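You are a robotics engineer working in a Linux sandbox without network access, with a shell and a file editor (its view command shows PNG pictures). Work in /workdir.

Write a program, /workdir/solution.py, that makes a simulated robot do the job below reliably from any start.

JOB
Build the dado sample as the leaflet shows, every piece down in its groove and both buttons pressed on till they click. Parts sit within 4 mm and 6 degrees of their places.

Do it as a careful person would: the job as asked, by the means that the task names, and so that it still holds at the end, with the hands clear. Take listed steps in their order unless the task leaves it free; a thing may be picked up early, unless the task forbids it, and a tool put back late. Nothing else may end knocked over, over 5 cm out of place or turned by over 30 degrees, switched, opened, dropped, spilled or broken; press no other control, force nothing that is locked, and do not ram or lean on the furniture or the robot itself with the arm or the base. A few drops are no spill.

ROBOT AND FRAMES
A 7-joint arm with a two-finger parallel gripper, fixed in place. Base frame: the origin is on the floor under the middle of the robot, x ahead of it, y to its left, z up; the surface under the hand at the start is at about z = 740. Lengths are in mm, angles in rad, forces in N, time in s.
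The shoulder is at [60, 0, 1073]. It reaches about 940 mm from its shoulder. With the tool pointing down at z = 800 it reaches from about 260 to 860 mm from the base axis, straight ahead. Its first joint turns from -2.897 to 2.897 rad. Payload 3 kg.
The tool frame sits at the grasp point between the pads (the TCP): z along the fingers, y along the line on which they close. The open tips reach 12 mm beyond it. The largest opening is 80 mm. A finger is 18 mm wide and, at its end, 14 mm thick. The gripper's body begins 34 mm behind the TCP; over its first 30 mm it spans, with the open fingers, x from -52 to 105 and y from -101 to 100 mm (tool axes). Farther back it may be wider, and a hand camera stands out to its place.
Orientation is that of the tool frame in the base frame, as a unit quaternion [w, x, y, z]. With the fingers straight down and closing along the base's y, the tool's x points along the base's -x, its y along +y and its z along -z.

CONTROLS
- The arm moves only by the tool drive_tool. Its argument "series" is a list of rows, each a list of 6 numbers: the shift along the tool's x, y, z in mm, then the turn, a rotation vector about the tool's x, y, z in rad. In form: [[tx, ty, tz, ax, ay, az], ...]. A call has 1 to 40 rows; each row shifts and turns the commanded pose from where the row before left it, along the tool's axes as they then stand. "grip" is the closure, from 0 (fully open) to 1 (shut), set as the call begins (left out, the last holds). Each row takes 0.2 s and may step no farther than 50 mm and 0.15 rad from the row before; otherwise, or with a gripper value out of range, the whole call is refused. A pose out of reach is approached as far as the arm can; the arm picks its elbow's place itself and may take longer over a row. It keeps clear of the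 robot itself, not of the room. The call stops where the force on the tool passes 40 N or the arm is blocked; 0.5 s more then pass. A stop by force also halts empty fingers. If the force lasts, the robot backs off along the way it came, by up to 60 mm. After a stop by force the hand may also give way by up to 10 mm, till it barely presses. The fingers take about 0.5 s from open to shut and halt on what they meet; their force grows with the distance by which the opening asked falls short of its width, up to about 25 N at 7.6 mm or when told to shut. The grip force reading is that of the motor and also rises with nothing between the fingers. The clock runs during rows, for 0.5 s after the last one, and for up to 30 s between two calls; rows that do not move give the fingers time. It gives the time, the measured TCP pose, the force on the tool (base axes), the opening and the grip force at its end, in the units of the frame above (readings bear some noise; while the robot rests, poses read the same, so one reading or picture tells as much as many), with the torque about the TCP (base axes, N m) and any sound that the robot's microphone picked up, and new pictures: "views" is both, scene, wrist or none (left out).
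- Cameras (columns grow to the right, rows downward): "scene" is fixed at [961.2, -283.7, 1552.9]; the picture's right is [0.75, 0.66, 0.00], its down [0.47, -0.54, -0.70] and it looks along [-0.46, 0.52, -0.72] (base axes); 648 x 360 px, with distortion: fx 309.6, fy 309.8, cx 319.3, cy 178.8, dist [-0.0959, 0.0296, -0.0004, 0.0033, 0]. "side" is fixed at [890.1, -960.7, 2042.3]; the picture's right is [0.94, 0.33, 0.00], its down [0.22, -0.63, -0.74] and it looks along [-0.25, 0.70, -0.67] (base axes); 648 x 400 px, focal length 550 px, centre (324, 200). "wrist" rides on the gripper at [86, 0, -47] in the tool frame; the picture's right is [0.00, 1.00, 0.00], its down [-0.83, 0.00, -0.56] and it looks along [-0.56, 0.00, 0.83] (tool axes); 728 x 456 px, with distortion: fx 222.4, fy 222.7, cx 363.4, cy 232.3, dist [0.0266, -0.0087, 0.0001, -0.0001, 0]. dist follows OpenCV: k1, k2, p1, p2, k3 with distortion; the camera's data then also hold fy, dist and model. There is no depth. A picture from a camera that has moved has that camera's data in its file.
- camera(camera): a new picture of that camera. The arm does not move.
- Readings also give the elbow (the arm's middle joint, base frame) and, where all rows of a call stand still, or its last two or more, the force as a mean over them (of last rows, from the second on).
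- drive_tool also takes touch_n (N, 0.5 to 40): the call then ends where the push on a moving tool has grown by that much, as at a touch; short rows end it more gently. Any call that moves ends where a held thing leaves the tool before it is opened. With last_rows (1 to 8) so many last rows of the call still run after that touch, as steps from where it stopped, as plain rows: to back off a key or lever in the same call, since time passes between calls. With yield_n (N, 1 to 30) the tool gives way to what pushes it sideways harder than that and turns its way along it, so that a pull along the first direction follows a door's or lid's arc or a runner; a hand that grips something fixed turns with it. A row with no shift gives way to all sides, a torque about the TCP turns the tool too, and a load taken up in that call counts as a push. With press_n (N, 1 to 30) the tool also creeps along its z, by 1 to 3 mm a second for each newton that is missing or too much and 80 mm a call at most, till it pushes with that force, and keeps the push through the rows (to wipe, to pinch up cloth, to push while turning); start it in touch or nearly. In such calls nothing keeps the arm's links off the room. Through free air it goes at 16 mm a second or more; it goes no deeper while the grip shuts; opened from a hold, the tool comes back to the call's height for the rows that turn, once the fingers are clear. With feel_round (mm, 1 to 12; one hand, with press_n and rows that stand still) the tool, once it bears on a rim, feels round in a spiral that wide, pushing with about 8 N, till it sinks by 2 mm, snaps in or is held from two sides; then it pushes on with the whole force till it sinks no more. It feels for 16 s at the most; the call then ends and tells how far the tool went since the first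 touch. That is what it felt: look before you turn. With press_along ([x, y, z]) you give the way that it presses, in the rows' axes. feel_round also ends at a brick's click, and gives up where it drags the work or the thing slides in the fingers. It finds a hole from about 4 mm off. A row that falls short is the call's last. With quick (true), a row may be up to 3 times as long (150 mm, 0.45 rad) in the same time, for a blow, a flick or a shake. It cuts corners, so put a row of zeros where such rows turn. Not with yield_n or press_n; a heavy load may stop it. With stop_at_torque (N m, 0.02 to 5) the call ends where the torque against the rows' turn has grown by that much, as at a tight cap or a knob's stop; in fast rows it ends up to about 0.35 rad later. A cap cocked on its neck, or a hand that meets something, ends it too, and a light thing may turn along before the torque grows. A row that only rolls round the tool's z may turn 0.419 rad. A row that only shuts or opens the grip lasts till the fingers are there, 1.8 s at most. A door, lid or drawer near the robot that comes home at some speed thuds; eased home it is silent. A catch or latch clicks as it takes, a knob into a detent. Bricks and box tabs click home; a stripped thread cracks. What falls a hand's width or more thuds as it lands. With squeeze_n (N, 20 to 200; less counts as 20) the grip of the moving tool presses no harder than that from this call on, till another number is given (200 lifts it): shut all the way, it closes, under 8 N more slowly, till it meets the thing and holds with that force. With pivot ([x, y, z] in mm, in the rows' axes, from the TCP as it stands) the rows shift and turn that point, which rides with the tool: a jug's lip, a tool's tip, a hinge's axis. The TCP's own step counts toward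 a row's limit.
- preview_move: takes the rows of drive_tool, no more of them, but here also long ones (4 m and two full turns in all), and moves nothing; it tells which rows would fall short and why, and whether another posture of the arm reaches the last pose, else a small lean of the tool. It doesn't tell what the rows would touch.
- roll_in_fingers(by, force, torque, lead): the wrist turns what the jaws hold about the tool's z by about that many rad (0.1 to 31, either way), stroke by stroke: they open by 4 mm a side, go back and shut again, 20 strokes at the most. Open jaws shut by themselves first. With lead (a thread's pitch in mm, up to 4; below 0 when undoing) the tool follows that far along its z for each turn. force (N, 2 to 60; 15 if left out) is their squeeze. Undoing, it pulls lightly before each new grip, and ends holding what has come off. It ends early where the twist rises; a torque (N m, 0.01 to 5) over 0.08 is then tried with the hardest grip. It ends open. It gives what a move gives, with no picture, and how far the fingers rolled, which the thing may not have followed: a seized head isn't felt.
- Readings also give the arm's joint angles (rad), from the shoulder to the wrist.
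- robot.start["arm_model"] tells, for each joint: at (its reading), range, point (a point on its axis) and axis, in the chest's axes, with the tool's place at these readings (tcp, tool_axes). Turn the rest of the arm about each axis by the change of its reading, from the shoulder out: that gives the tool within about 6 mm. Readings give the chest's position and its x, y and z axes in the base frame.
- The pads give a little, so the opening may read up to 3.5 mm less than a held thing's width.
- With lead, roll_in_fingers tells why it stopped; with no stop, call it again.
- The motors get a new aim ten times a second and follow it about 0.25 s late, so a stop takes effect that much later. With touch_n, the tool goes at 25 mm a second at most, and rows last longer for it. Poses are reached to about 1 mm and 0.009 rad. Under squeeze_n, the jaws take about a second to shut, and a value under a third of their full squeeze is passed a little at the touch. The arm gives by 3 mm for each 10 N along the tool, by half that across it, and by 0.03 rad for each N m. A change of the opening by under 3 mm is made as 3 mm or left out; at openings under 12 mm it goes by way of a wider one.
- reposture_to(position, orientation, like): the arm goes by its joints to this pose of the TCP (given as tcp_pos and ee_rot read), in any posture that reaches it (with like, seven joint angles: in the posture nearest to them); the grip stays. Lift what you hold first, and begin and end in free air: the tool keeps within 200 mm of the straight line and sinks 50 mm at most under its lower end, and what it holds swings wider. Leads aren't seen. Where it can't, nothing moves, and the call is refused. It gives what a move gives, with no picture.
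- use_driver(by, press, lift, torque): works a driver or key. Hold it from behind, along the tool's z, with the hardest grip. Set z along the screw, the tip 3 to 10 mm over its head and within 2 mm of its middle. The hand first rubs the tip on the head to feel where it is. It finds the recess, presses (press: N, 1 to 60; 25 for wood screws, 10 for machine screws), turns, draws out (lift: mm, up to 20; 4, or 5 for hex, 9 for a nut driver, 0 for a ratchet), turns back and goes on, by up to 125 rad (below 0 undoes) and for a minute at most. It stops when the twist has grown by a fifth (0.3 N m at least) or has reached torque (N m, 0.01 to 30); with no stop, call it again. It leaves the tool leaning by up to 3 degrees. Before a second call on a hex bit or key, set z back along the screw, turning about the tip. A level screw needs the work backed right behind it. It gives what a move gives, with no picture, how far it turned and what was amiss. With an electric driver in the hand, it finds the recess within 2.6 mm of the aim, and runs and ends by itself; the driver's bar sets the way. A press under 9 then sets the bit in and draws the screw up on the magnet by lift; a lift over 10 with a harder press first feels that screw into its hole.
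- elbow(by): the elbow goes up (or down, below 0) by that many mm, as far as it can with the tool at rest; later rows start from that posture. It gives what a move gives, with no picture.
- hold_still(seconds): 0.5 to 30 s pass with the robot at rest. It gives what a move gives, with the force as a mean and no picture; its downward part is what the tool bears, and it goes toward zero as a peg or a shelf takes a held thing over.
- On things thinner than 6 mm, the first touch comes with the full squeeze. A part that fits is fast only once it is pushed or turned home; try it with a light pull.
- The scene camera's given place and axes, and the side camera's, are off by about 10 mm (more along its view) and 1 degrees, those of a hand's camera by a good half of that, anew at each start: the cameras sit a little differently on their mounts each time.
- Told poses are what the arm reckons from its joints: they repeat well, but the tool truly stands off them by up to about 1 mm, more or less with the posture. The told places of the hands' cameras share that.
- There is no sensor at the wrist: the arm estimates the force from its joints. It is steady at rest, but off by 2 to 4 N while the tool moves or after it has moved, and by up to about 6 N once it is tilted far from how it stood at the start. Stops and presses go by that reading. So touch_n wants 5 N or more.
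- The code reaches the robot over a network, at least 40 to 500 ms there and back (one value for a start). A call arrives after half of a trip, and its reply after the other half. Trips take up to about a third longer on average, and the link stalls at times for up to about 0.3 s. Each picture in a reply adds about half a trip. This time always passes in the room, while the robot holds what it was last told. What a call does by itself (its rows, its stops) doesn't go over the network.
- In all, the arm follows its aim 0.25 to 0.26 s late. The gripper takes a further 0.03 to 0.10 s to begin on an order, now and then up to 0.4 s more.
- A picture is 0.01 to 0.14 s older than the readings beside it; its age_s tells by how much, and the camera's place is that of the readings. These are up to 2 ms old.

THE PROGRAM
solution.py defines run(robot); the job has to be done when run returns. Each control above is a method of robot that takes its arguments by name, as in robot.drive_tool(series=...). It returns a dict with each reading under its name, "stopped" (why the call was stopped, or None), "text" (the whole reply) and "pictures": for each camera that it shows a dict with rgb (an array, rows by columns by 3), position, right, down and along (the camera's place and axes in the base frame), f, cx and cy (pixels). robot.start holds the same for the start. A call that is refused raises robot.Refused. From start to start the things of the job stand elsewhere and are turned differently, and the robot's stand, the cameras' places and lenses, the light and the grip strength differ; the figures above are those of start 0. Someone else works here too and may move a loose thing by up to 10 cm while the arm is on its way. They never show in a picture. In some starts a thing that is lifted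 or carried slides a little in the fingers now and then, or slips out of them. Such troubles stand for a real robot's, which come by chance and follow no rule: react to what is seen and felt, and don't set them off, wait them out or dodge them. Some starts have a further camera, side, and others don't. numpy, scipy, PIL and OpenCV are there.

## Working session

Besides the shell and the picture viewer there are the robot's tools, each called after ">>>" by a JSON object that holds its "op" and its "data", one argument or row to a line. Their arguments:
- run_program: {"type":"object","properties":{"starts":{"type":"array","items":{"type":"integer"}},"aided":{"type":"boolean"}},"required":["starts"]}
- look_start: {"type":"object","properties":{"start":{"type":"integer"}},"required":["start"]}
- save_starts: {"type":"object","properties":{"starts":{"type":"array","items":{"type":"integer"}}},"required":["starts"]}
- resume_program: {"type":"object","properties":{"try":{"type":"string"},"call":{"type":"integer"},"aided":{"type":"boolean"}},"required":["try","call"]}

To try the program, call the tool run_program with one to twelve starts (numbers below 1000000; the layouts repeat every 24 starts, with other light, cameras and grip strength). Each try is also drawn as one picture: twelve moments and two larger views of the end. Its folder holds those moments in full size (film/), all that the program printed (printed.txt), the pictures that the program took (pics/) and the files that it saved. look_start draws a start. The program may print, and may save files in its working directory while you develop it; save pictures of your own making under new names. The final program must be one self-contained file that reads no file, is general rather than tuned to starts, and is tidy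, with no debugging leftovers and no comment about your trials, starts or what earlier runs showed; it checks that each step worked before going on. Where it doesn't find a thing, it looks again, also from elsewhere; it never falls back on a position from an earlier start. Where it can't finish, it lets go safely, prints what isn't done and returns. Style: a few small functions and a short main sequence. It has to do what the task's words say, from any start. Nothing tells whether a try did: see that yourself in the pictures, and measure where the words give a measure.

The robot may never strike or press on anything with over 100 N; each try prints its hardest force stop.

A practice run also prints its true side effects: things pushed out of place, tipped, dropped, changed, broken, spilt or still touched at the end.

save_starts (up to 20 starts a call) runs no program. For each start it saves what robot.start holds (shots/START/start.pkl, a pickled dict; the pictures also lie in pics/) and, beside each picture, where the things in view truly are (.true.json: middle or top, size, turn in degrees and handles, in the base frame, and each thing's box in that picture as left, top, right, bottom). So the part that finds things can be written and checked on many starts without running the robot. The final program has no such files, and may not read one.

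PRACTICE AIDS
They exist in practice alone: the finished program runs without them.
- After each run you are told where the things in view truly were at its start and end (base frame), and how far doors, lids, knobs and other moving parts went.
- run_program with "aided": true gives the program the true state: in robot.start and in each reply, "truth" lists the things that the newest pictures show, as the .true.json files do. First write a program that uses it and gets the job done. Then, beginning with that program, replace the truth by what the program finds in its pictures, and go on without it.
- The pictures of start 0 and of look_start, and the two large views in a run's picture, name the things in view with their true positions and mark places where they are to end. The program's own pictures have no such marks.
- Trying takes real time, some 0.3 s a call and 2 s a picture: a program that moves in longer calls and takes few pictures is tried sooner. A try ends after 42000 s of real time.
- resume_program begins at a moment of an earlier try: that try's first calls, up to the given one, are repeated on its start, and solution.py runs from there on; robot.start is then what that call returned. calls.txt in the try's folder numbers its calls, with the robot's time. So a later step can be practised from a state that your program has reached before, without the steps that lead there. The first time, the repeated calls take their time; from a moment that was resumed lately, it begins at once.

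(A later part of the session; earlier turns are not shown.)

```bash
cd /workdir; cat src/h_bench.py; cat tmain.py devlog.py build.sh 2>/dev/null || (ls; ls src)
```

```text
# ---------------------------------------------------------------- what is on the table

LIKELY, SURE = 1.5, 2.2


def lattice(span, pitch):
    """A level grid of points over (x0, x1, y0, y1)."""
    x, y = np.meshgrid(np.arange(span[0], span[1], pitch), np.arange(span[2], span[3], pitch))
    return np.stack([x, y, 0.0 * x], -1)


class Part:
    """A part with its pose, the pictures that show it there, and how often it has been found there from close by."""

    def __init__(self, kind, pose=None):
        self.kind, self.pose, self.seated, self.pictures, self.checked = kind, pose, False, [], 0

    @property
    def body(self):
        return self.kind.shape, self.pose

    @property
    def middle(self):
        return apply(self.pose, self.kind.shape.middle)

    @property
    def boxes(self):
        return self.kind.shape.bulk.at(self.pose).grown(6 * (self.kind is LEAFLET))


class Bench:
    """The kit, the leaflet and the parts, as far as they have been found."""

    def __init__(self, kit, pictures):
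        self.kit, self.base, self.parts = kit, kit, []
        board = apply(kit, lattice(BOARD_SPAN, 20).reshape(-1, 3))
        colours = np.concatenate([sample(p.smooth, px[seen]) for p in pictures for px, seen in [p.project(board)]])
        self.board_colour = np.median(colours[colours.sum(1) > np.median(colours.sum(1))], 0)

    def loose(self, *but):
        return [p for p in self.parts if p.pose is not None and p.kind is not LEAFLET and not p.seated and p not in but]

    def solids(self, *but):
        """Colours and boxes of all that is known."""
        fixed = [("blue", Boxes.of([TABLE_SPAN])), ("board", BOARD.solid), ("wood", FITTINGS.bulk.take(FITTINGS.bulk.c[:, 2] > 0))]
        return [(colour, boxes.at(self.kit)) for colour, boxes in fixed] + [("wood", BASE.solid.at(self.base))] + [
            (p.kind.colour, p.boxes) for p in self.parts if p not in but and p.pose is not None]

    def boxes(self, *but):
        return Boxes.join(boxes for _, boxes in self.solids(*but))

    def register(self, picture, near_base, held):
        """The correction to a picture's place that the kit's edges in it call for.

        The base lies loose: near it, its own edges count most, and it is followed in pictures with nothing held before it.
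        """
        seated = [part for part in self.parts if part.seated]
        hiders = Boxes.join([self.boxes(), held.boxes.grown(3) if held else NOTHING])
        view = picture, [(FITTINGS, self.kit)], [(BASE, self.base), *(part.body for part in seated)], hiders
        merit, common, own = register(*view, 1e-3, (4, 3, 2, 1.5))
        if near_base:
            wide = register(*view, 1 if held else 2, (8, 6, 4, 3, 2, 1.5, 1.5))
            merit, common, own = wide if wide[0] > max(0.15, merit - 0.02) else (merit, common, own)
        self.merit, self.own = merit, inv(self.base) @ own @ self.base  # DEV
        if held:
            return inv(common @ own)
        self.base = own @ self.base
        for part in seated:
            part.pose = own @ part.pose
        return inv(common)

    def spots(self, kind):
        """Points over which such a thing may be: the leaflet stands behind the board, and no part under it."""
        spots = lattice((*TABLE_SPAN[:2], 130, 400) if kind is LEAFLET else (*TABLE_SPAN[:3], 280), 6)
        spots = apply(self.kit, spots.reshape(-1, 3))
        for part in self.parts:
            if part.kind is LEAFLET and kind is not LEAFLET and part.pose is not None:
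                x, y, _ = apply(inv(part.pose @ frame(rot=LEAFLET.faces[0].T)), spots).T
                spots = spots[(np.abs(x) > 225) | (y < 0)]
        return spots


def ground(boxes, points):
    """The height of what lies under each point."""
    start, way = boxes.local(points * (1, 1, 0) + 2000 * Z), 1e-9 - boxes.R[:, 2]
    enter, leave = (-start / way - boxes.h / np.abs(way)).max(2), (-start / way + boxes.h / np.abs(way)).min(2)
    return np.where(enter < leave, 2000 - enter, TABLE_Z).max(1)


def ramp(value, zero, one):
    return np.clip((value - zero) / (one - zero), 0, 1)


def colour_classes(picture, board_colour):
    """How much each pixel looks like each colour, judged against the board's so that the light drops out."""
    r, g, b = np.moveaxis(np.log((picture.smooth + 8) / (board_colour + 8)).astype(np.float32), 2, 0)
    cool, light = b - r, (r + g + b) / 3
    green = g - r - cool / 3
    blue = ramp(cool - np.maximum(light, 0), 0.38, 0.48) * ramp(green, 0.2, 0.14)
    pale = ramp(np.abs(green), 0.09, 0.05) * (1 - blue) * ramp(light, -1.4, -1.0)
    return {"blue": blue, "paper": pale, "cream": pale, "white": pale * ramp(cool, 0.1, 0.25) * ramp(light, -0.6, -0.3),
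            "green": np.maximum(ramp(green, 0.04, 0.1) * ramp(light, 0.1, -0.2) * (1 - blue),
                                ramp(green, -0.03, 0.04) * ramp(light, -0.8, -1.1)),
            "red": ramp(green, -0.05, -0.1) * ramp(light, -0.2, -0.5)}


def edge_field(picture, mask):
    """Edge strength with the doubled angle of the edge's normal within a mask, spread over a few pixels."""
    dx, dy = (cv2.Sobel(picture.smooth, cv2.CV_32F, *order) / 8 for order in ((1, 0), (0, 1)))
    field = np.dstack([(dx * dx - dy * dy).sum(2), (2 * dx * dy).sum(2)])
    faint = (0.05 * picture.smooth.mean(2) + 3) ** 2
    return cv2.GaussianBlur(field * (mask / (np.linalg.norm(field, axis=2) + faint))[..., None], (0, 0), 1.5)


def straight_edges(picture, mask):
    """The eye and the rays through both ends of each straight edge that lies mostly within the mask."""
    lines = cv2.createLineSegmentDetector().detect(cv2.cvtColor(picture.rgb, cv2.COLOR_RGB2GRAY))[0]
    ends = np.zeros((1, 2, 2)) if lines is None else lines.reshape(-1, 2, 2).astype(float)
    along = np.einsum("kj,nji->nki", np.linspace((0.9, 0.1), (0.1, 0.9), 7), ends)
    rows = np.concatenate([np.tile(picture.pose[:3, 3], (len(ends), 1, 1)), picture.rays(ends)], 1)
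    return rows[sample(mask.astype(np.float32), along).mean(1) > 0.6]


class Clues:
    """What some pictures say for and against a part standing somewhere, beside all that is known."""

    def __init__(self, bench, part, pictures, *ignored):
        self.shape, self.pictures, self.views, self.lines = part.kind.shape, pictures, [], []
        solids, colour = bench.solids(part, *ignored), part.kind.colour
        for picture in pictures:
            depth, number = picture.render(Boxes.join([boxes for _, boxes in solids] + [picture.blockers]))
            names = np.array([name for name, boxes in solids for _ in boxes.c] + ["?"] * (len(picture.blockers.c) + 1))
            classes, printed = colour_classes(picture, bench.board_colour), (names == "paper")[number // 3]
            alike = np.isin(names, ("?", colour, "wood") + ("board",) * (colour == "cream"))[number // 3]
            merit = np.where(alike, 0.2 + 0.5 * classes["white"] * (colour == "cream"), 1)
            plain = (ndimage.maximum_filter(number, 4) == ndimage.minimum_filter(number, 4)) & ~printed
            merit = (classes[colour] * (1 + merit) - 1).astype(np.float32)
            self.views.append((picture, depth * ~printed, merit, edge_field(picture, plain)))
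            self.lines.append(straight_edges(picture, plain & (number >= 0) & ndimage.maximum_filter(classes[colour] > 0.5, 5)))
        self.rng = np.random.default_rng(len(pictures))
        inside = self.rng.uniform(self.shape.low, self.shape.high, (2000, 3))
        self.inside = inside[self.shape.bulk.depth(inside) < -0.5][:32]
        odds = self.shape.crease * (np.abs(self.shape.ways) @ self.shape.size) ** -0.4
        self.rim = self.rng.choice(len(odds), 90, p=odds / odds.sum())

    @staticmethod
    def _in_sight(picture, depth, points):
        px, seen = picture.project(points)
        column, row = np.moveaxis(px.astype(int) * seen[..., None], -1, 0)
        to_eye = picture.pose[:3, 3].astype(points.dtype) - points
        return px, seen & (np.einsum("...i,...i", to_eye, to_eye) < (depth[row, column] + 3) ** 2), to_eye

    def colour(self, points):
        """From -1 (the wrong colour in all pictures, or in none of them) to 1 for each point."""
        total, count = 0, 0
        for picture, depth, merit, _ in self.views:
            px, seen, _ = self._in_sight(picture, depth, points)
            total, count = total + seen * sample(merit, px), count + seen
        return np.where(count > 0, total / (0.8 * count + 0.2 * len(self.views)), -1)

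    def edges(self, R, middles, rim):
        """How well these edge points lie on edges that nothing known accounts for."""
        shape, total, count = self.shape, 0, 0
        offsets, ways, *faces = ((v[rim] @ R.transpose(0, 2, 1)).astype(np.float32) for v in (
            shape.points - shape.middle, shape.ways, shape.face_a, shape.face_b))
        points = offsets + middles[:, None].astype(np.float32)
        for picture, depth, _, field in self.views:
            px, seen, to_eye = self._in_sight(picture, depth, points)
            seen &= np.maximum(*(np.einsum("...i,...i", face, to_eye) for face in faces)) > 0
            (u, v), (c, s) = (np.moveaxis(a, 2, 0) for a in (picture.project(points + ways)[0] - px, sample(field, px)))
            total += (seen * (c * (v * v - u * u) - 2 * s * u * v) / (u * u + v * v + 1e-6)).mean(1)
            count += seen.mean(1)
        return total / (0.8 * count + 0.12 * len(self.views))

    def score(self, R, middles, share=1.0):
        """How well the part would fit with these turns and middles, judged by a share of its points."""
        inside = (self.inside[:int(32 * share)] - self.shape.middle) @ R.transpose(0, 2, 1) + middles[:, None]
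        return self.colour(inside.astype(np.float32)).mean(1) + 3 * self.edges(R, middles, self.rim[:int(90 * share)])


def yawed(angles, R):
    return Rotation.from_rotvec(np.outer(angles, Z)).as_matrix() @ R


def guesses_by_colour(bench, part, clues, spots, count):
    """Random resting poses (turns and middles) over those spots where the part's colour is seen."""
    faces, under = np.array(part.kind.faces), ground(bench.boxes(part), spots)
    middles = np.concatenate([np.c_[spots[:, :2], under + height] for height in np.abs(faces[:, 2]) @ part.kind.shape.size / 2])
    odds = np.exp(5 * clues.colour(middles))
    drawn = clues.rng.choice(len(middles), count, p=odds / odds.sum())
    return yawed(clues.rng.uniform(0, 2 * np.pi, count), faces[drawn // len(spots)]), middles[drawn]


def guesses_by_lines(bench, part, clues, spots, count):
    """Random resting poses over the spots that put one of the part's edges on a straight edge in a picture."""
    shape, rng, lines = part.kind.shape, clues.rng, np.concatenate(clues.lines)
    if not len(lines):
        return np.zeros((0, 3, 3)), np.zeros((0, 3))
    odds = np.linalg.norm(lines[:, 1] - lines[:, 2], axis=1) ** 1.5
    eye, first, last = lines[rng.choice(len(lines), count, p=odds / odds.sum())].transpose(1, 0, 2)
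    R, k = rng.choice(part.kind.faces, count), rng.choice(np.flatnonzero(shape.crease), count)
    way, normal = np.einsum("nij,nj->ni", R, shape.ways[k]), np.cross(first, last)
    yaw = np.arctan2(normal[:, 0], -normal[:, 1]) - np.arctan2(way[:, 1], way[:, 0]) + np.pi * rng.integers(2, size=count)
    R = yawed(np.where(np.abs(way[:, 2]) < 0.9, yaw, rng.uniform(0, 2 * np.pi, count)), R)
    offset = np.einsum("nij,nj->ni", R, shape.points[k] - shape.middle)
    z = bench.kit[2, 3] - BOARD_THICK * rng.integers(2, size=count) + np.abs(R[:, 2]) @ shape.size / 2
    ray = first + (last - first) * rng.uniform(0, 1, (count, 1))
    middles = eye + ray * ((z + offset[:, 2] - eye[:, 2]) / ray[:, 2])[:, None] - offset
    over = cKDTree(spots[:, :2]).query(middles[:, :2], distance_upper_bound=10)[0] < 10
    return R[over], middles[over]


def candidates(bench, part, clues, spots):
    """The likeliest poses of a part that rests over one of the spots, bred from random ones."""
    shape, rng = part.kind.shape, clues.rng
    R, middles = map(np.concatenate, zip(guesses_by_colour(bench, part, clues, spots, 12000),
                                         guesses_by_lines(bench, part, clues, spots, 24000)))
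    unlikely = (part.kind is LEAFLET) * (R[:, :, 0] @ bench.kit[:3, 0] < 0.85)
    best = np.argsort(9 * unlikely - clues.score(R, middles, 0.2))[:2000]
    R, middles = R[best], middles[best]
    score, size = clues.score(R, middles), shape.size / 2
    for keep, step in ((150, 4), (80, 3), (60, 3), (40, 2), (30, 1.5), (20, 1)):
        parents = np.repeat(fittest(middles, score, keep), 8)
        turn = rng.normal(0, step / np.sqrt((size ** 2).sum() - size ** 2), (len(parents), 3))
        shift = R[parents] @ rng.normal(0, step * (0.5 + size / 50), (len(parents), 3))[..., None]
        young = R[parents] @ Rotation.from_rotvec(turn).as_matrix(), middles[parents] + shift[..., 0] * (1, 1, 0.6)
        R, middles = np.concatenate([R, young[0]]), np.concatenate([middles, young[1]])
        score = np.r_[score, clues.score(*young)]
    return [frame(middles[k], R[k]) @ frame(-shape.middle) for k in fittest(middles, score, 4, 1)]


def fittest(middles, score, count, crowd=8):
    """The best, but no more than a crowd of them close together."""
    chosen = []
    for k in np.argsort(-score):
        if (np.abs(middles[chosen] - middles[k]).max(1) < 25).sum() < crowd:
            chosen.append(k)
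        if len(chosen) == count:
            break
    return chosen


def levelled(shape, faces, pose, boxes):
    """The nearest pose in which the shape rests flat on the boxes, or None if that is far off."""
    up = max((face[2] for face in faces), key=lambda up: up @ pose[2, :3])
    lean, middle = np.cross(pose[:3, :3] @ up, Z), apply(pose, shape.middle)
    lean *= np.arcsin(min(1, np.linalg.norm(lean))) / (np.linalg.norm(lean) + 1e-9)
    flat = frame(middle, lean) @ frame(rot=pose[:3, :3]) @ frame(-shape.middle)
    drop = apply(flat, shape.corners)[:, 2].min() - ground(boxes, middle[None])[0]
    return shifted(flat, -drop * Z) if np.linalg.norm(lean) * shape.size.min() < 9 and abs(drop) < 7 else None


def shown(shape, pose, pictures, hiders):
    """How well the shape's edges show in the pictures: about 0.2 by chance and 0.6 where it is."""
    weights = support([(shape, pose)], pictures, hiders)
    return weights.sum() / (len(weights) + 30)


def fitted(bench, part, pose, pictures, reaches):
    """How well the part shows once laid on the pictures' edges, and its pose then: flat, if that does about as well."""
    shape, hiders = part.kind.shape, bench.boxes(part)

    def laid(pose, spread):
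        pose = align([(shape, pose)], pictures, hiders, frame(apply(pose, shape.middle)), spread, reaches) @ pose
        return shown(shape, pose, pictures, hiders), pose
    merit, free = laid(pose, (5, 5, 5, 0.1, 0.1, 0.1))
    uneven = np.ptp(ground(hiders, apply(free, shape.corners))) > 1
    flats = [levelled(shape, part.kind.faces, T, hiders) for T in (pose, free)]
    fits = [laid(flat, (5, 5, 0.2, 2e-4, 2e-4, 0.1)) for flat in flats if flat is not None]
    return max([((0.9 if uneven else 0.75) * merit, free), *fits], key=lambda fit: fit[0])


def ways_round(bench, part, pose, pictures):
    """The best of the fits of the part turned each way in which it fills about the same room; upright, if in doubt."""
    fits = [fitted(bench, part, pose @ flip, pictures, (5, 3, 2, 1.5)) for flip in part.kind.flips]
    return max(fits, key=lambda fit: fit[0] * (1.1 if fit[1][2, 2] > 0.9 else 1))


def judged(bench, part, pose, clues):
    """How sure it is that the part is near this pose (about 1 for a chance likeness, 3 for the part), and its best pose."""
    shape = part.kind.shape
    slides = np.outer(np.linspace(-0.4, 0.4, 81), shape.size * (shape.size == shape.size.max()))
    pose = fitted(bench, part, pose, clues.pictures, (8, 6, 4, 3, 2))[1]
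    scores = clues.score(np.tile(pose[:3, :3], (len(slides), 1, 1)), apply(pose, shape.middle + slides))
    merit, pose = ways_round(bench, part, pose @ frame(slides[scores.argmax()]), clues.pictures)
    overlap = min(0, 2 + shape.bulk.at(pose).gap(bench.boxes(part)))
    return clues.score(pose[None, :3, :3], apply(pose, shape.middle[None]))[0] + 2 * merit + 0.2 * overlap, pose


def search(bench, part, pictures, spots, rounds):
    """How sure the part's likeliest pose is, and that pose: where it is thought to be, or else over one of the spots."""
    clues = Clues(bench, part, pictures)
    found = [] if part.pose is None else [judged(bench, part, part.pose, clues)]
    for _ in range(rounds):
        if any(sure > SURE for sure, _ in found) or not len(spots):
            break
        for pose in candidates(bench, part, clues, spots):
            found.append(judged(bench, part, pose, clues))
            spots = spots[np.abs(spots - apply(pose, part.kind.shape.middle))[:, :2].max(1) > 25]
    return max(found, key=lambda one: one[0])


def in_hand(bench, part, picture, slack):
    """How well a held part shows, and its pose: about part.pose, unless it shows clearly better as slid between the pads."""
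    shape, tool, hiders = part.kind.shape, picture.tool, bench.boxes(part)
    clues = Clues(bench, part, [picture], *(p for p in bench.parts if p.kind is LEAFLET))

    def laid(pose, slack):
        spread = (slack, 0.2, slack, 0.002, 0.007 * slack + 0.015 * part.kind.long, 0.002)
        pose = align([(shape, pose)], [picture], hiders, tool, spread, (8, 6, 4, 4, 3, 3, 2, 1.5)) @ pose
        merit = shown(shape, pose, [picture], hiders)
        return merit + 0.1 * clues.score(pose[None, :3, :3], apply(pose, shape.middle[None]))[0], merit, pose
    size = clues.rng.choice((0.2, 1, 1), (9000, 1))
    pitch = Rotation.from_rotvec(clues.rng.normal(0, 0.13 * size) * tool[:3, 1]).as_matrix()
    shift = (clues.rng.normal(0, 5, (9000, 3)) * (1, 0, 1) * clues.rng.permutation(size)) @ tool[:3, :3].T
    R, middles = pitch @ part.pose[:3, :3], pitch @ (part.middle - tool[:3, 3]) + tool[:3, 3] + shift
    best = np.argsort(-clues.score(R, middles, 0.5))[:400]
    best = best[fittest(middles[best] * 10, clues.score(R[best], middles[best]), 8, 2)]
    kept = laid(part.pose, slack)
    slid = max((laid(frame(middles[k], R[k]) @ frame(-shape.middle), 2.5) for k in best), key=lambda fit: fit[0])
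    bench.note = '%.2f/%.2f %.2f/%.2f %s' % (*kept[:2], *slid[:2], delta(inv(tool) @ part.pose @ inv(part.pose) @ tool, inv(tool) @ slid[2] @ inv(part.pose) @ tool))  # DEV
    return (slid if slid[0] > kept[0] + 0.12 and slid[1] > 0.32 else kept)[1:]


class Spy:
    def __init__(self, robot):
        self.robot, self.start, self.Refused, self.n = robot, robot.start, robot.Refused, 0

    def __getattr__(self, name):
        def call(**k):
            self.n += 1
            r = getattr(self.robot, name)(**k)
            if name != 'camera':
                rows = np.array(k.get('series', [[0] * 6]))
                CALLS.append('%d %.1f %s %d %s %s q %s at %s F %s w %.1f %s' % (
                    self.n, r['t'], name[:5], len(rows), np.round(rows.sum(0)[:3], 1), {a: b for a, b in k.items() if a in ('touch_n', 'grip', 'press_n')},
                    ' '.join('%.2f' % a for a in r['joint angles']), r['tcp_pos'], r['ft_force'], r['gripper_width'], (r['stopped'] or '')[:70]))
                if r['stopped'] and 'touch_n' not in k and len(STOPS) < 4:
                    STOPS.append(self.n)
                    self.robot.camera(camera='scene')
                    self.n += 1
                r.pop('stops so far', 0)
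                if {a for a in r if 'in row' not in a} - KEYS:
                    CALLS.append('   keys %s' % {a: r[a] for a in set(r) - KEYS if a not in ('pictures', 'text') and KEYS})
                    KEYS.update(set(r) - {'sound', 'sounds', 'heard'})
            return r
        return call


CALLS, STOPS, KEYS = [], [], set()


def run(robot):
    builder = begin(Spy(robot)) if 'begin' in globals() else Builder(Spy(robot))
    try:
        if 'begin' not in globals():
            builder.take_stock()
            for part in builder.bench.parts:
                builder.fetch(part)
        for n, step in list(enumerate(STEPS))[sum(p.seated for p in builder.bench.parts):]:
            if not builder.fit(*step):
                print('RESULT failed at', n, step[0].name)
                break
        else:
            print('RESULT done')
    finally:
        SAVE()
        open('calls.log', 'w').write('\n'.join(CALLS))


import pickle, time
np.set_printoptions(suppress=True, precision=1, linewidth=250)
import builtins, io
RECORD, T0, TEXT = [], time.time(), io.StringIO()


def print(*a, **k):
    builtins.print(*a, file=TEXT)
    if 'file' not in k:
        builtins.print(*a)


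def delta(A, B):
    e = inv(A) @ B
    return '[%.1f %.1f %.1f|%.0f %.0f %.0f]' % (*e[:3, 3], *rotvec(e) * 1000)


def where(b, kind, T):
    T = inv(b.bench.kit) @ T
    return '@(%.0f,%.0f,%.0f) tilt %.0f yaw %.0f' % (*apply(T, kind.shape.middle), np.degrees(np.arccos(np.clip(T[2, 2], -1, 1))), bearing_of(T[:3, 0]))


def plan_words(b, part, m):
    a, c, o = part.pose @ m.like @ m.hold.tool, m.place @ m.hold.tool, b.bench.boxes(part)
    la, lc = (np.degrees(np.arccos(np.clip(-T[2, 2], -1, 1))) * np.sign(T[2, 0] + 1e-3) for T in (a, c))
    return 'lean %.0f/%.0f gap %.1f/%.1f at %s w%.0f' % (la, lc, room_for(a, m.hold.width, o)[1], room_for(c, m.hold.width, o)[1], m.hold.tool[:3, 3].round(), m.hold.width) + (
        '' if m.last else ' VIA') + ' ' + where(b, part.kind, m.place) + (' BLOCKED by ' + ','.join(p.kind.name[:4] for p in m.blockers) if m.blockers else '')


def snapshot(b):
    return dict(kit=b.bench.kit, base=b.bench.base, board=b.bench.board_colour, parts=[(p.kind.name, p.pose, p.seated) for p in b.bench.parts], mount=b.arm.mount,
                drift=b.arm.drift, grasp=b.grasp, held=b.bench.parts.index(b.held) if b.held else None, q=b.arm.reply['joint angles'], t=b.arm.reply["t"], n=getattr(b.arm.robot, "n", 0))


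def LOG(b, tag, picture, part, *words):
    for p in [] if picture is None else picture if isinstance(picture, list) else [picture]:
        d = {k: v for k, v in p.__dict__.items() if k not in ('smooth', 'blockers', 'rgb')}
        d['blockers'] = (p.blockers.c, p.blockers.R, p.blockers.h)
        d['png'] = cv2.imencode('.png', p.rgb)[1].tobytes()
        RECORD.append(dict(tag=tag, picture=d, part=b.bench.parts.index(part) if part else None, **snapshot(b)))
    print('%4.0f %4.0f' % (time.time() - T0, b.arm.reply['t']), '#%d' % (len(RECORD) - 1) if picture is not None else '  ', tag, part.kind.name[:5] if part else '', *words, file=TEXT)


def SAVE():
    pickle.dump(RECORD, open('rec.pkl', 'wb'))
    open('log.txt', 'w').write(TEXT.getvalue())
#!/bin/bash
# usage: build.sh main.py [more.py]  -> solution.py
cd /workdir; cat src/a_geom.py src/b_shapes.py src/b2_kit.py src/b3_parts.py src/c_arm.py src/e_vision.py src/f_find.py src/g_arm.py $(ls src/h_*.py src/i_*.py src/j_*.py 2>/dev/null) "$@" > solution.py; python -m py_compile solution.py
```

```bash
cd /workdir; cat src/e_vision.py src/f_find.py; cat rec.py sh.py ed.py mkres.py t8.py
```

```text
# ---------------------------------------------------------------- seeing

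def camera_pose(data):
    return frame(data["position"], Rotation.from_matrix(np.c_[data["right"], data["down"], data["along"]]).as_matrix())


def sample(image, px):
    """The image's values at these pixels."""
    flat = px.reshape(-1, 2).astype(np.float32)
    padded = np.resize(flat, (len(flat) // 1024 * 1024 + 1024, 2)).reshape(-1, 1024, 2)
    values = cv2.remap(image, padded, None, cv2.INTER_LINEAR, borderMode=cv2.BORDER_REPLICATE)
    return values.reshape(-1, *image.shape[2:])[:len(flat)].reshape(px.shape[:-1] + image.shape[2:])


class Picture:
    """A picture from the hand, the poses of its camera and of the tool, and the boxes of the hand that block its view."""

    def __init__(self, data, tool, opening):
        self.pose, self.tool = camera_pose(data), tool
        self.blockers = Boxes.join([finger_boxes(opening).grown(1.5), PALM.take([0])]).at(tool)
        self.focal = np.array([data["f"], data.get("fy", data["f"])])
        self.centre = np.array([data["cx"], data["cy"]], float)
        self.dist = np.array(data.get("dist", np.zeros(5)), float)
        self.rgb = np.ascontiguousarray(data["rgb"])
        self.size = np.array(self.rgb.shape[1::-1])
        self.smooth = cv2.GaussianBlur(self.rgb.astype(np.float32), (0, 0), 0.6)

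    def move(self, motion):
        self.pose, self.tool, self.blockers = motion @ self.pose, motion @ self.tool, self.blockers.at(motion)

    def project(self, points):
        """Pixels of points in the base frame, and which of them lie in the picture."""
        to_camera = inv(self.pose).astype(points.dtype)
        x, y, z = to_camera[:3, :3] @ points.reshape(-1, 3).T + to_camera[:3, 3:]
        x, y = x / np.maximum(z, 1), y / np.maximum(z, 1)
        r2 = np.minimum(x * x + y * y, 4)
        k1, k2, p1, p2, k3 = self.dist.tolist()
        stretch = 1 + r2 * (k1 + r2 * (k2 + r2 * k3)) + 2 * (p1 * y + p2 * x)
        (fx, fy), (cx, cy), (width, height) = self.focal.tolist(), self.centre.tolist(), self.size.tolist()
        u, v = (x * stretch + p2 * r2) * fx + cx, (y * stretch + p1 * r2) * fy + cy
        seen = (z > 1) & (r2 < 2.9) & (u > 4) & (v > 4) & (u < width - 5) & (v < height - 5)
        return np.stack([u, v], 1).reshape(*points.shape[:-1], 2), seen.reshape(points.shape[:-1])

    def rays(self, px):
        """The directions, in the base frame, in which these pixels look."""
        flat = cv2.undistortPoints(((px - self.centre) / self.focal).reshape(-1, 1, 2), np.eye(3), self.dist)
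        return unit(np.c_[flat[:, 0], np.ones(len(flat))]).reshape(*px.shape[:-1], 3) @ self.pose[:3, :3].T

    def render(self, boxes):
        """For each pixel the distance to the nearest of the boxes, and the number of the face hit: three to a box."""
        rays = self.rays(np.stack(np.meshgrid(*(np.arange(0.5, n, 2) for n in self.size)), -1))
        depth, number = np.full(rays.shape[:2], 1e4), np.full(rays.shape[:2], -1)
        corners, starts = boxes.corners().reshape(-1, 8, 3), boxes.local(self.pose[None, :3, 3])[0]
        ahead = ((corners - self.pose[:3, 3]) @ self.pose[:3, 2]).min(1) > 5
        for k, px in enumerate(self.project(corners)[0] / 2):
            (x0, y0), (x1, y1) = np.clip([px.min(0) - 4, px.max(0) + 5], 0, 1e4).astype(int)
            window = np.s_[y0:y1, x0:x1] if ahead[k] else np.s_[:, :]
            way = np.moveaxis(rays[window] @ boxes.R[k], 2, 0) + 1e-9
            middle, half = -starts[k][:, None, None] / way, boxes.h[k][:, None, None] / np.abs(way)
            enter = (middle - half).max(0)
            hit = (enter < (middle + half).min(0)) & (enter > 0) & (enter < depth[window])
            depth[window][hit], number[window][hit] = enter[hit], 3 * k + (middle - half).argmax(0)[hit]
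        return (image.repeat(2, 0).repeat(2, 1)[:self.size[1], :self.size[0]] for image in (depth, number))

    def edge_near(self, px, normal, reach):
        """The distance along the normal to the likeliest edge, and that edge's strength (0: none)."""
        steps = np.arange(-reach - 1, reach + 1.01, 0.5)
        side = normal[:, ::-1] * (1, -1)
        line = px[:, None] + steps[:, None] * normal[:, None]
        colour = sum(sample(self.smooth, line + k * side[:, None]) for k in (-1, 0, 1)) / 3
        slope = np.linalg.norm(colour[:, 2:] - colour[:, :-2], axis=2)
        before, peak, after = slope[:, :-2], slope[:, 1:-1], slope[:, 2:]
        strength = peak / (0.05 * colour.mean((1, 2))[:, None] + 3) * ((peak >= before) & (peak > after))
        k = (np.minimum(strength, 3) ** 0.7 * np.exp(-(steps[2:-2] / reach) ** 2)).argmax(1)
        before, peak, after, strength = (a[np.arange(len(k)), k] for a in (before, peak, after, strength))
        shift = 0.25 * (after - before) / np.maximum(2 * peak - before - after, 1e-6)
        return steps[2:-2][k] + np.clip(shift, -0.25, 0.25), strength


class Edges:
    """The edge points of some bodies (shape, pose) that a picture can show, in the base frame."""

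    def __init__(self, picture, bodies, hiders=NOTHING, of_hand=False):
        self.picture, eye, rows = picture, picture.pose[:3, 3], []
        for shape, pose in bodies:
            index = np.flatnonzero(picture.project(apply(pose, shape.points))[1])
            index = shape.facing(apply(inv(pose), eye), index)
            rows.append(np.c_[apply(pose, shape.points[index]), shape.ways[index] @ pose[:3, :3].T])
        rows = np.concatenate(rows)
        hiders = Boxes.join([hiders, NOTHING if of_hand else picture.blockers, *(shape.solid.at(pose) for shape, pose in bodies)])
        rows = rows[~hiders.hides(eye, rows[:, :3])]
        self.points, self.ways = rows[:, :3], rows[:, 3:]

    def measure(self, motion, reach):
        """With the bodies moved: offsets (px) to the picture's edges, their weights, the points and px per mm."""
        points = apply(motion, self.points)
        px = self.picture.project(points)[0]
        slopes = np.stack([self.picture.project(points + 0.1 * e)[0] - px for e in np.eye(3)], 2) / 0.1
        tangent = np.einsum("nij,nj->ni", slopes, self.ways @ motion[:3, :3].T)
        normal = unit(tangent[:, ::-1] * (1, -1) + 1e-9)
        offset, strength = self.picture.edge_near(px, normal, reach)
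        weight = np.clip(strength - 0.6, 0, 1.5) / 1.5 / (1 + (offset / (0.3 * reach)) ** 2) ** 2
        return offset, weight, points, np.einsum("ni,nij->nj", normal, slopes)


def rates(pivot, points, push):
    """How the offsets change with a shift along and a turn about the pivot's axes."""
    push = push @ pivot[:3, :3]
    return np.c_[push, np.cross(apply(inv(pivot), points), push)]


def nudge(step):
    return frame(step[:3], step[3:])


def improve(total, spread, J, offset, weight):
    """A least-squares step for unknowns that have moved by total so far and are known to within spread."""
    stiff = 1 / np.asarray(spread, float) ** 2
    return np.linalg.solve(J.T @ (J * weight[:, None]) + np.diag(stiff), J.T @ (weight * offset) - stiff * total)


def align(bodies, pictures, hiders, pivot, spread, reaches, start=(0,) * 6):
    """The motion that lays the bodies' edges on those in the pictures; spread is what it may be, about the pivot."""
    edges = [Edges(picture, bodies, hiders) for picture in pictures]
    total = np.array(start, float)
    motion = pivot @ nudge(total) @ inv(pivot)
    for reach in reaches:
        offset, weight, points, push = map(np.concatenate, zip(*(e.measure(motion, reach) for e in edges)))
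        total += improve(total, spread, rates(motion @ pivot, points, push), offset, weight)
        motion = pivot @ nudge(total) @ inv(pivot)
    return motion


def calibrate(pictures, kit):
    """From pictures with open fingers: the correction of the camera's seat, the kit's pose, and how well it then shows."""
    told, total = [picture.pose for picture in pictures], np.zeros(12)
    spread = (10, 10, 10, 0.02, 0.02, 0.02, 30, 30, 0.5, 0.001, 0.001, 0.05)
    for shapes, reaches, tip_reaches in (([BOARD], (30, 30, 24, 20, 16, 12, 10, 8, 6, 4), ()), ([FITTINGS, BASE], (4, 3, 3, 2), ()),
                                         ([FITTINGS, BASE], (4, 4, 3, 3, 2, 2, 1.5, 1.5), (16, 12, 8, 6, 4, 3, 2, 2))):
        pose = kit @ nudge(total[6:])
        edges = [Edges(picture, [(shape, pose) for shape in shapes]) for picture in pictures]
        tips = [Edges(picture, [(OPEN_TIPS, picture.tool)], of_hand=True) for picture in pictures]
        for reach, tip_reach in itertools.zip_longest(reaches, tip_reaches):
            now, rows = kit @ nudge(total[6:]), []
            for e in edges:
                offset, weight, points, push = e.measure(now @ inv(pose), reach)
                rows.append((np.c_[-rates(e.picture.pose, points, push), rates(now, points, push)], offset, weight))
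            shown = np.concatenate([row[2] for row in rows]).mean()
            for e in tips if tip_reach else ():
                offset, weight, points, push = e.measure(np.eye(4), tip_reach)
                rows.append((np.c_[-rates(e.picture.pose, points, push), np.zeros((len(points), 6))], offset, 4 * weight))
            total += improve(total, spread, *map(np.concatenate, zip(*rows)))
            for picture, T in zip(pictures, told):
                picture.pose = T @ nudge(total[:6])
    for picture, T in zip(pictures, told):
        picture.pose = T
    return nudge(total[:6]), kit @ nudge(total[6:]), shown


def register(picture, fixed, loose, hiders, slack, reaches):
    """How well all shows, the motion that lays all bodies on the picture's edges, and that of the loose ones on top of it."""
    groups, total = [Edges(picture, bodies, hiders) for bodies in (fixed, loose)], np.zeros(12)
    spread, pivots = [0.5] * 3 + [0.0015] * 3 + [slack, slack, 1e-3, 1e-5, 1e-5, slack / 200], (picture.tool, loose[0][1])
    common = own = np.eye(4)
    for reach in reaches:
        rows = []
        for edges, motion, is_loose in zip(groups, (common, common @ own), (0, 1)):
            offset, weight, points, push = edges.measure(motion, reach)
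            rows.append((np.c_[rates(pivots[0], points, push), is_loose * rates(pivots[1], points, push)], offset, weight))
        total += improve(total, spread, *map(np.concatenate, zip(*rows)))
        common, own = (pivot @ nudge(part) @ inv(pivot) for pivot, part in zip(pivots, total.reshape(2, 6)))
    return weight.sum() / (len(weight) + 100), common, own


def support(bodies, pictures, hiders=NOTHING, reach=2.5):
    """For each edge point of the bodies that a picture can show, how well it does show (0 to 1)."""
    return np.concatenate([Edges(p, bodies, hiders).measure(np.eye(4), reach)[1] for p in pictures])


def spot_board(pictures):
    """The board's rough pose: a warm oblong with blue table all round it, its long side towards the robot."""
    cell = 10.0
    xs = np.arange(-1100, 1400, cell)
    ground = np.stack([*np.meshgrid(xs, xs), np.full((len(xs),) * 2, TABLE_Z + BOARD_THICK)], -1)
    warmth, count = 0.0, 0.5
    for picture in pictures:
        px, seen = picture.project(ground)
        rgb = sample(picture.smooth, px)
        warmth = warmth + seen * np.tanh(12 * (rgb[..., 0] - rgb[..., 2]) / (rgb.sum(-1) + 60))
        count = count + seen
    warmth = (warmth / count).astype(np.float32)
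    board = Boxes.of([BOARD_SPAN])
    dx, dy = np.meshgrid(*[np.arange(-52, 53) * cell] * 2)
    best = (-np.inf, None)
    for yaw in np.radians(np.arange(0, 180, 1.5)):
        out = np.maximum(np.abs(dx * np.cos(yaw) + dy * np.sin(yaw)) - board.h[0, 0],
                         np.abs(dy * np.cos(yaw) - dx * np.sin(yaw)) - board.h[0, 1])
        inside, rim, ring = out < 0, (out < 0) & (out > -40), (out > 0) & (out < 40)
        pattern = 0.5 * inside / inside.sum() + 0.5 * rim / rim.sum() - ring / ring.sum()
        score = cv2.filter2D(warmth, -1, pattern.astype(np.float32), borderType=cv2.BORDER_CONSTANT)
        if score.max() > best[0]:
            best = (score.max(), frame(ground.reshape(-1, 3)[score.argmax()], yaw * Z))
    score, middle = best
    if middle[:2, 1] @ middle[:2, 3] < 0:
        middle = middle @ turned(Z, 180)
    return middle @ frame((0, -board.c[0, 1], 0)), score
from lib import *
KINDS={k.name:k for k in (LEAFLET,CHAIR_RAIL,SKIRTING,TOP_RAIL,SHOE,POST,PLINTH,BUTTON,BEADBOARD)}
def records(run): return pickle.load(open(glob.glob(f'/workdir/runs/{run}*/rec.pkl')[0],'rb'))
def unpack(r):
    p=Picture.__new__(Picture);d=dict(r['picture']);p.rgb=cv2.imdecode(np.frombuffer(d.pop('png'),np.uint8),1);p.blockers=Boxes(*d.pop('blockers'));p.__dict__.update(d)
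    p.smooth=cv2.GaussianBlur(p.rgb.astype(np.float32),(0,0),.6)
    b=Bench.__new__(Bench);b.kit,b.board_colour,b.base=r['kit'],r['board'],r.get('base',r['kit']);b.parts=[]
    for n,T,s in r['parts']: b.parts.append(Part(KINDS[n],T));b.parts[-1].seated=s
    return p,b,(b.parts[r['part']] if r['part'] is not None else None)
def show(r,box=None,s=1,what='all'):
    p,b,part=unpack(r)
    things={'all':[(FITTINGS,b.kit),(BASE,b.base)]+[q.body for q in b.parts if q.pose is not None],'part':[(FITTINGS,b.kit),(BASE,b.base)]+([part.body] if part and part.pose is not None else []),'none':None}[what]
    return overlay(p,things,box,s,b.boxes(part).grown(-.3))
def revive(run,n):
    """an offline Builder at record n"""
    r=records(run)[n];p,b,part=unpack(r);s=int(glob.glob(f'/workdir/runs/{run}*')[0].split('start')[1].split('_')[0])
    st=survey(s%24)[0]
    if os.path.exists(f'/workdir/shots/{s}/start.pkl'): st=pickle.load(open(f'/workdir/shots/{s}/start.pkl','rb'))
    B=Builder.__new__(Builder);B.bench=b;B.arm=Arm(type('R',(),dict(start=st)));B.arm.mount,B.arm.drift=r['mount'],r['drift']
    T=inv(r['drift'])@p.tool;x,y,z,w=Rotation.from_matrix(T[:3,:3]).as_quat()
    B.arm.reply=dict(tcp_pos=T[:3,3],ee_rot=[w,x,y,z],gripper_width=80,t=0,stopped=None);B.arm.reply['joint angles']=r['q']
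    B.grasp=r['grasp'];B.held=None if r['held'] is None else b.parts[r['held']]
    return B,part,p
if __name__=='__main__':
    R=records(sys.argv[1]);a=sys.argv
    box=eval(a[5]) if len(a)>5 else None
    mont([show(R[int(i)],box,float(a[3]) if len(a)>3 else 1,a[4] if len(a)>4 else 'all') for i in a[2].split(',')],cols=int(a[6]) if len(a)>6 else min(2,len(a[2].split(','))))
from rec import *
# sh.py run:idx[:what] ...   optional env S (scale), W (half window round the part)
ims=[]
for a in sys.argv[1:]:
    run,i,*w=a.split(':');r=records(run)[int(i)];p,b,part=unpack(r);W=int(os.environ.get('W',0))
    box=around(p,part.middle,W) if W else None
    if w and w[0]=='all': im=show(r,box,float(os.environ.get('S',1)),'all')
    else: im=overlay(p,None if w else [part.body],box,float(os.environ.get('S',1)),b.boxes(part).grown(-.3))
    cv2.putText(im,a,(4,14),0,.5,(0,255,255));ims.append(im)
mont(ims,cols=int(os.environ.get('C',2)))
def sub(f,a,b):
    f='/workdir/src/'+f if not f.startswith('/') else f
    s=open(f).read();assert s.count(a)==1,(f,s.count(a),a);open(f,'w').write(s.replace(a,b))
def cut(f,a,b,new):
    """replace from the start of a up to the start of b (None: the end)"""
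    f='/workdir/src/'+f if not f.startswith('/') else f
    s=open(f).read();assert s.count(a)==1,(f,s.count(a),a);i=s.index(a);j=len(s) if b is None else s.index(b,i+1);open(f,'w').write(s[:i]+new+s[j:])
# mkres.py RUN N [stepindex] -> resume.py ; prints the call to resume from. Record N must be taken with an empty hand.
from rec import *
import base64
run,n=sys.argv[1],int(sys.argv[2]);r=dict(records(run)[n]);r.pop('picture')
d=glob.glob(f'/workdir/runs/{run}*')[0];s=int(d.split('start')[1].split('_')[0])
st=pickle.load(open(f'/workdir/shots/{s}/start.pkl','rb'))
for k in list(st['pictures']):
    if k!='wrist': del st['pictures'][k]
st['pictures']['wrist'].pop('rgb');st.pop('truth',None)
if r['tag']=='after': a,T,_=r['parts'][r['part']];r['parts'][r['part']]=(a,T,True)
call=r.get('n') or [int(l.split()[0]) for l in open(d+'/calls.txt') if float(l.split()[1])<=r['t']+0.05][-1]
open('resume.py','w').write(f'''

import base64
def begin(robot):
    r, st = pickle.loads(base64.b64decode({base64.b64encode(pickle.dumps((r,st)))!r}))
    now, robot.start, robot.n = robot.start, st, {call}
    B = Builder.__new__(Builder); B.arm = Arm(robot); B.held = B.gripped = B.grasp = None
    B.arm.mount, B.arm.drift = r['mount'], r['drift']
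    B.arm.reply = robot.hold_still(seconds=0.5)
    b = B.bench = Bench.__new__(Bench); b.kit, b.board_colour, b.base, b.parts = r['kit'], r['board'], r['base'], []
    K = {{k.name: k for k in (LEAFLET, CHAIR_RAIL, SKIRTING, TOP_RAIL, SHOE, POST, PLINTH, BUTTON, BEADBOARD)}}
    for n, T, s in r['parts']:
        b.parts.append(Part(K[n], T)); b.parts[-1].seated = s
    return B
''')
print('resume_program try',os.path.basename(d),'call',call,'seated',sum(p[2] for p in r['parts']))
from lib import *
from t7 import setup
KINDS={k.name:k for k in (LEAFLET,CHAIR_RAIL,SKIRTING,TOP_RAIL,SHOE,POST,PLINTH,BUTTON,BEADBOARD)}
def world(s):
    P,K,b=setup(s);b.parts=[]
    for n,T in pickle.load(open(f'cache/parts{s}.pkl','rb')):
        if n=='plinth block' and T[2,2]<-.9: T=T@PLINTH.flips[1]
        if n=='button' and abs(T[2,2])>.7 or n=='button' and s in (13,17):
            mid=apply(T,BUTTON.shape.middle);T=frame(mid,X*np.pi*(T[2,2]<.5))@frame(-BUTTON.shape.middle);T=shifted(T,Z*(ground(b.boxes(),mid[None])[0]+8.65-mid[2]))
        elif n=='button': continue
        b.parts.append(Part(KINDS[n],T))
    return P,K,b
LOG=lambda *a:None
import lib;lib.LOG=LOG;lib.plan_words=lambda *a:''
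class Dry(Builder):
    def __init__(s,b,J): s.bench,s.out,s.held=b,[],None;s.arm=type('A',(),dict(joints=J))
    def locate(s,p): p.checked+=1
    def hover(s,p,m): return True
    def recover(s): pass
    def rake(s,p):
        at=apply(inv(s.bench.kit),p.middle)
        if p.kind is CHAIR_RAIL and at[1]>-305:
            s.out.append('RAKE');p.pose=s.bench.kit@frame((at[0],-308,-3),Z*np.pi*(p.pose[:3,0]@s.bench.kit[:3,0]<0))@frame(-p.kind.shape.middle);return
        s.out.append('NONE %s %s'%(p.kind.name,at.round()));raise Trouble('')
    def pick(s,p,m): s.p,s.m=p,m
    def insert(s,place,mouths): s.put_down(place,True)
    def put_down(s,place,last=False):
        p,m,b=s.p,s.m,s.bench
        a=p.pose@m.like@m.hold.tool;c=m.place@m.hold.tool;o=b.boxes(p)
        la,lc=(np.degrees(np.arccos(np.clip(-T[2,2],-1,1)))*np.sign(T[2,0]+1e-3) for T in (a,c));ga,gc=(room_for(T,m.hold.width,o)[1] for T in (a,c))
        if abs(la)>20 or abs(lc)>20 or not last or min(ga,gc)<2 and p.kind not in (SHOE,SKIRTING): s.out.append('%s %.0f/%.0f'%(p.kind.name[:3],la,lc)+(' g%.1f'%min(ga,gc) if min(ga,gc)<2 else '')+('' if last else '@%d,%d'%tuple(apply(inv(b.kit),apply(m.place,p.kind.shape.middle))[:2])))
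        p.pose=place
def dry(s):
    P,K,b=world(s);D=Dry(b,Kinematics(survey(s)[0]));t0=time.time()
    for p in b.parts: D.fetch(p)
    for kind,g,mouths in STEPS:
        goal=K@frame(g)
        c=[p for p in b.loose() if p.kind is kind]
        if not c: continue
        p=min(c,key=lambda p:np.linalg.norm(p.middle-goal[:3,3]))
        try: D.bring(p,[(goal@l,0) for l in kind.alike],mouths)
        except Trouble as e: D.out.append(str(e))
        p.pose,p.seated=goal,True
    print('==',s,'|'.join(D.out),round(time.time()-t0),flush=True)
if __name__=='__main__':
  for s in map(int,sys.argv[1:]): dry(s)
```

```bash
cd /workdir; grep -n -E "plan|Trying|after|RESULT" runs/025_start0/log.txt | cut -c1-170 | tail -42
```

```text
39: 429  214    plan post lean 0/0 gap 12.0/12.0 at [ -0.   0. 147.] w30 @(156,0,97) tilt 0 yaw 0
47: 508  271 #22 after post None 0.60 [-0.1 0.3 -0.0|1 3 0] 0.60 0.36 0.37 0.41 base 0.27 [-0.2 0.4 -0.0|-0 0 -1]
49: 541  290    plan plint lean 35/35 gap 12.0/12.0 at [ 2.  0. 54.] w16 VIA @(4,-148,31) tilt 0 yaw 120 BLOCKED by bead
50: 544  290    plan beadb lean 0/0 gap 12.0/12.0 at [  0.   0. 115.] w40 @(364,-300,50) tilt 0 yaw 180
56: 605  338    plan plint lean 35/35 gap 12.0/12.0 at [ 2.  0. 54.] w16 VIA @(-4,-148,31) tilt 0 yaw 120
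63: 672  396    plan plint lean -35/-35 gap 10.6/2.1 at [ 0. -9. 54.] w31 @(-156,-26,51) tilt 0 yaw -0
71: 745  456 #36 after plint None 0.51 [0.2 -0.4 0.2|1 -0 2] 0.51 0.12 0.14 0.37 base 0.36 [0.0 0.6 -0.0|0 -0 1]
73: 778  481    plan plint lean 10/10 gap 12.0/12.0 at [ 0.  1. 55.] w31 VIA @(-4,-148,31) tilt 0 yaw 90 BLOCKED by bead
74: 780  481    plan beadb lean 0/0 gap 12.0/12.0 at [  0.  -0. 115.] w40 @(-404,-116,61) tilt 0 yaw 60
80: 852  524    plan plint lean 10/10 gap 12.0/12.0 at [ 0.  1. 55.] w31 VIA @(4,-148,31) tilt 0 yaw 90
87: 932  590    plan plint lean -45/-45 gap 6.8/6.3 at [ 0. -6. 58.] w31 @(156,-26,51) tilt 0 yaw 0
107:1107  714 #56 after plint None 0.51 [-0.6 -0.8 0.3|0 2 2] 0.51 0.11 0.15 0.29 base 0.35 [-0.2 0.4 -0.0|0 -0 -0]
108:1107  714    plan beadb lean 0/0 gap 12.0/3.0 at [  4.   0. 115.] w12 @(-126,0,79) tilt 0 yaw -0
140:Trying again: the beadboard doesn't go in
146:1759  959    plan beadb lean 0/0 gap 12.0/3.0 at [  4.   0. 115.] w12 @(-130,-0,79) tilt 0 yaw 0
154:1830 1008 #81 after beadb None 0.00 [0.0 -0.1 0.0|4 -0 -0] 0.00 -0.01 -0.01 -0.02 base 0.41 [-3.6 0.3 0.0|0 0 2]
155:1836 1015 #82 after beadb 0 0.64 [0.1 -0.0 0.1|-2 -2 -0] 0.64 0.11 0.08 0.36 base 0.47 [-3.7 0.5 0.0|0 0 2]
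156:1836 1015    plan beadb lean 0/0 gap 11.0/7.0 at [ -2.   0. 115.] w12 @(-94,0,79) tilt 0 yaw 0
164:1921 1071 #86 after beadb None 0.53 [-0.0 0.3 -0.2|2 1 5] 0.53 0.42 0.45 0.43 base 0.38 [-4.3 0.3 0.0|0 0 3]
165:1921 1071    plan beadb lean 0/0 gap 12.0/12.0 at [ -2.   0. 115.] w12 @(-58,0,79) tilt 0 yaw 0
173:1991 1119 #90 after beadb None 0.56 [0.4 0.6 -0.2|5 -1 7] 0.56 0.46 0.45 0.44 base 0.42 [-4.4 0.3 0.0|0 0 3]
174:1991 1119    plan beadb lean 0/0 gap 12.0/12.0 at [ -2.   0. 115.] w12 @(-22,0,79) tilt 0 yaw 0
182:2079 1168 #94 after beadb None 0.54 [0.1 0.3 -0.2|4 -0 3] 0.54 0.44 0.48 0.47 base 0.43 [-4.4 0.1 0.0|0 0 2]
183:2079 1168    plan beadb lean 0/0 gap 11.0/12.0 at [ -2.   0. 115.] w12 @(14,0,79) tilt 0 yaw 0
191:2178 1235 #98 after beadb None 0.44 [0.0 -0.1 -0.3|-1 -1 -5] 0.44 0.26 0.23 0.23 base 0.44 [-4.5 0.4 0.0|0 0 1]
192:2179 1235    plan beadb lean 0/0 gap 12.0/12.0 at [ -2.   0. 115.] w12 @(50,0,79) tilt 0 yaw 0
200:2251 1285 #102 after beadb None 0.50 [-0.1 -0.6 -0.3|-5 -3 -3] 0.50 0.30 0.35 0.29 base 0.33 [-4.5 0.4 0.0|0 -0 1]
201:2252 1285    plan beadb lean -0/0 gap 12.0/11.0 at [ -2.   0. 115.] w12 @(86,0,79) tilt 0 yaw 0
209:2348 1368 #106 after beadb None 0.40 [-0.0 -0.0 -0.1|1 1 -2] 0.40 0.21 0.23 0.19 base 0.37 [-4.0 0.3 0.0|0 -0 1]
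210:2348 1368    plan beadb lean 10/10 gap 12.0/3.6 at [ -3.   0. 115.] w12 @(122,0,79) tilt 0 yaw 0
244:Trying again: the beadboard doesn't go in
250:3143 1611    plan beadb lean 10/10 gap 12.0/3.6 at [ -3.   0. 115.] w12 @(121,0,79) tilt 0 yaw 0
282:Trying again: the beadboard doesn't go in
288:3871 1882    plan beadb lean 10/10 gap 12.0/3.6 at [ -3.   0. 115.] w12 @(121,0,79) tilt 0 yaw 0
320:Trying again: the beadboard doesn't go in
326:4412 2120    plan beadb lean 10/10 gap 12.0/3.6 at [ -3.   0. 115.] w12 @(121,0,79) tilt 0 yaw 0
358:Trying again: the beadboard doesn't go in
364:4949 2346    plan beadb lean 10/10 gap 12.0/3.6 at [ -3.   0. 115.] w12 @(121,0,79) tilt 0 yaw 0
396:Trying again: the beadboard doesn't go in
402:5604 2606    plan beadb lean 10/10 gap 12.0/3.6 at [ -3.   0. 115.] w12 @(121,0,79) tilt 0 yaw 0
434:Trying again: the beadboard doesn't go in
437:RESULT failed at 13 beadboard
```

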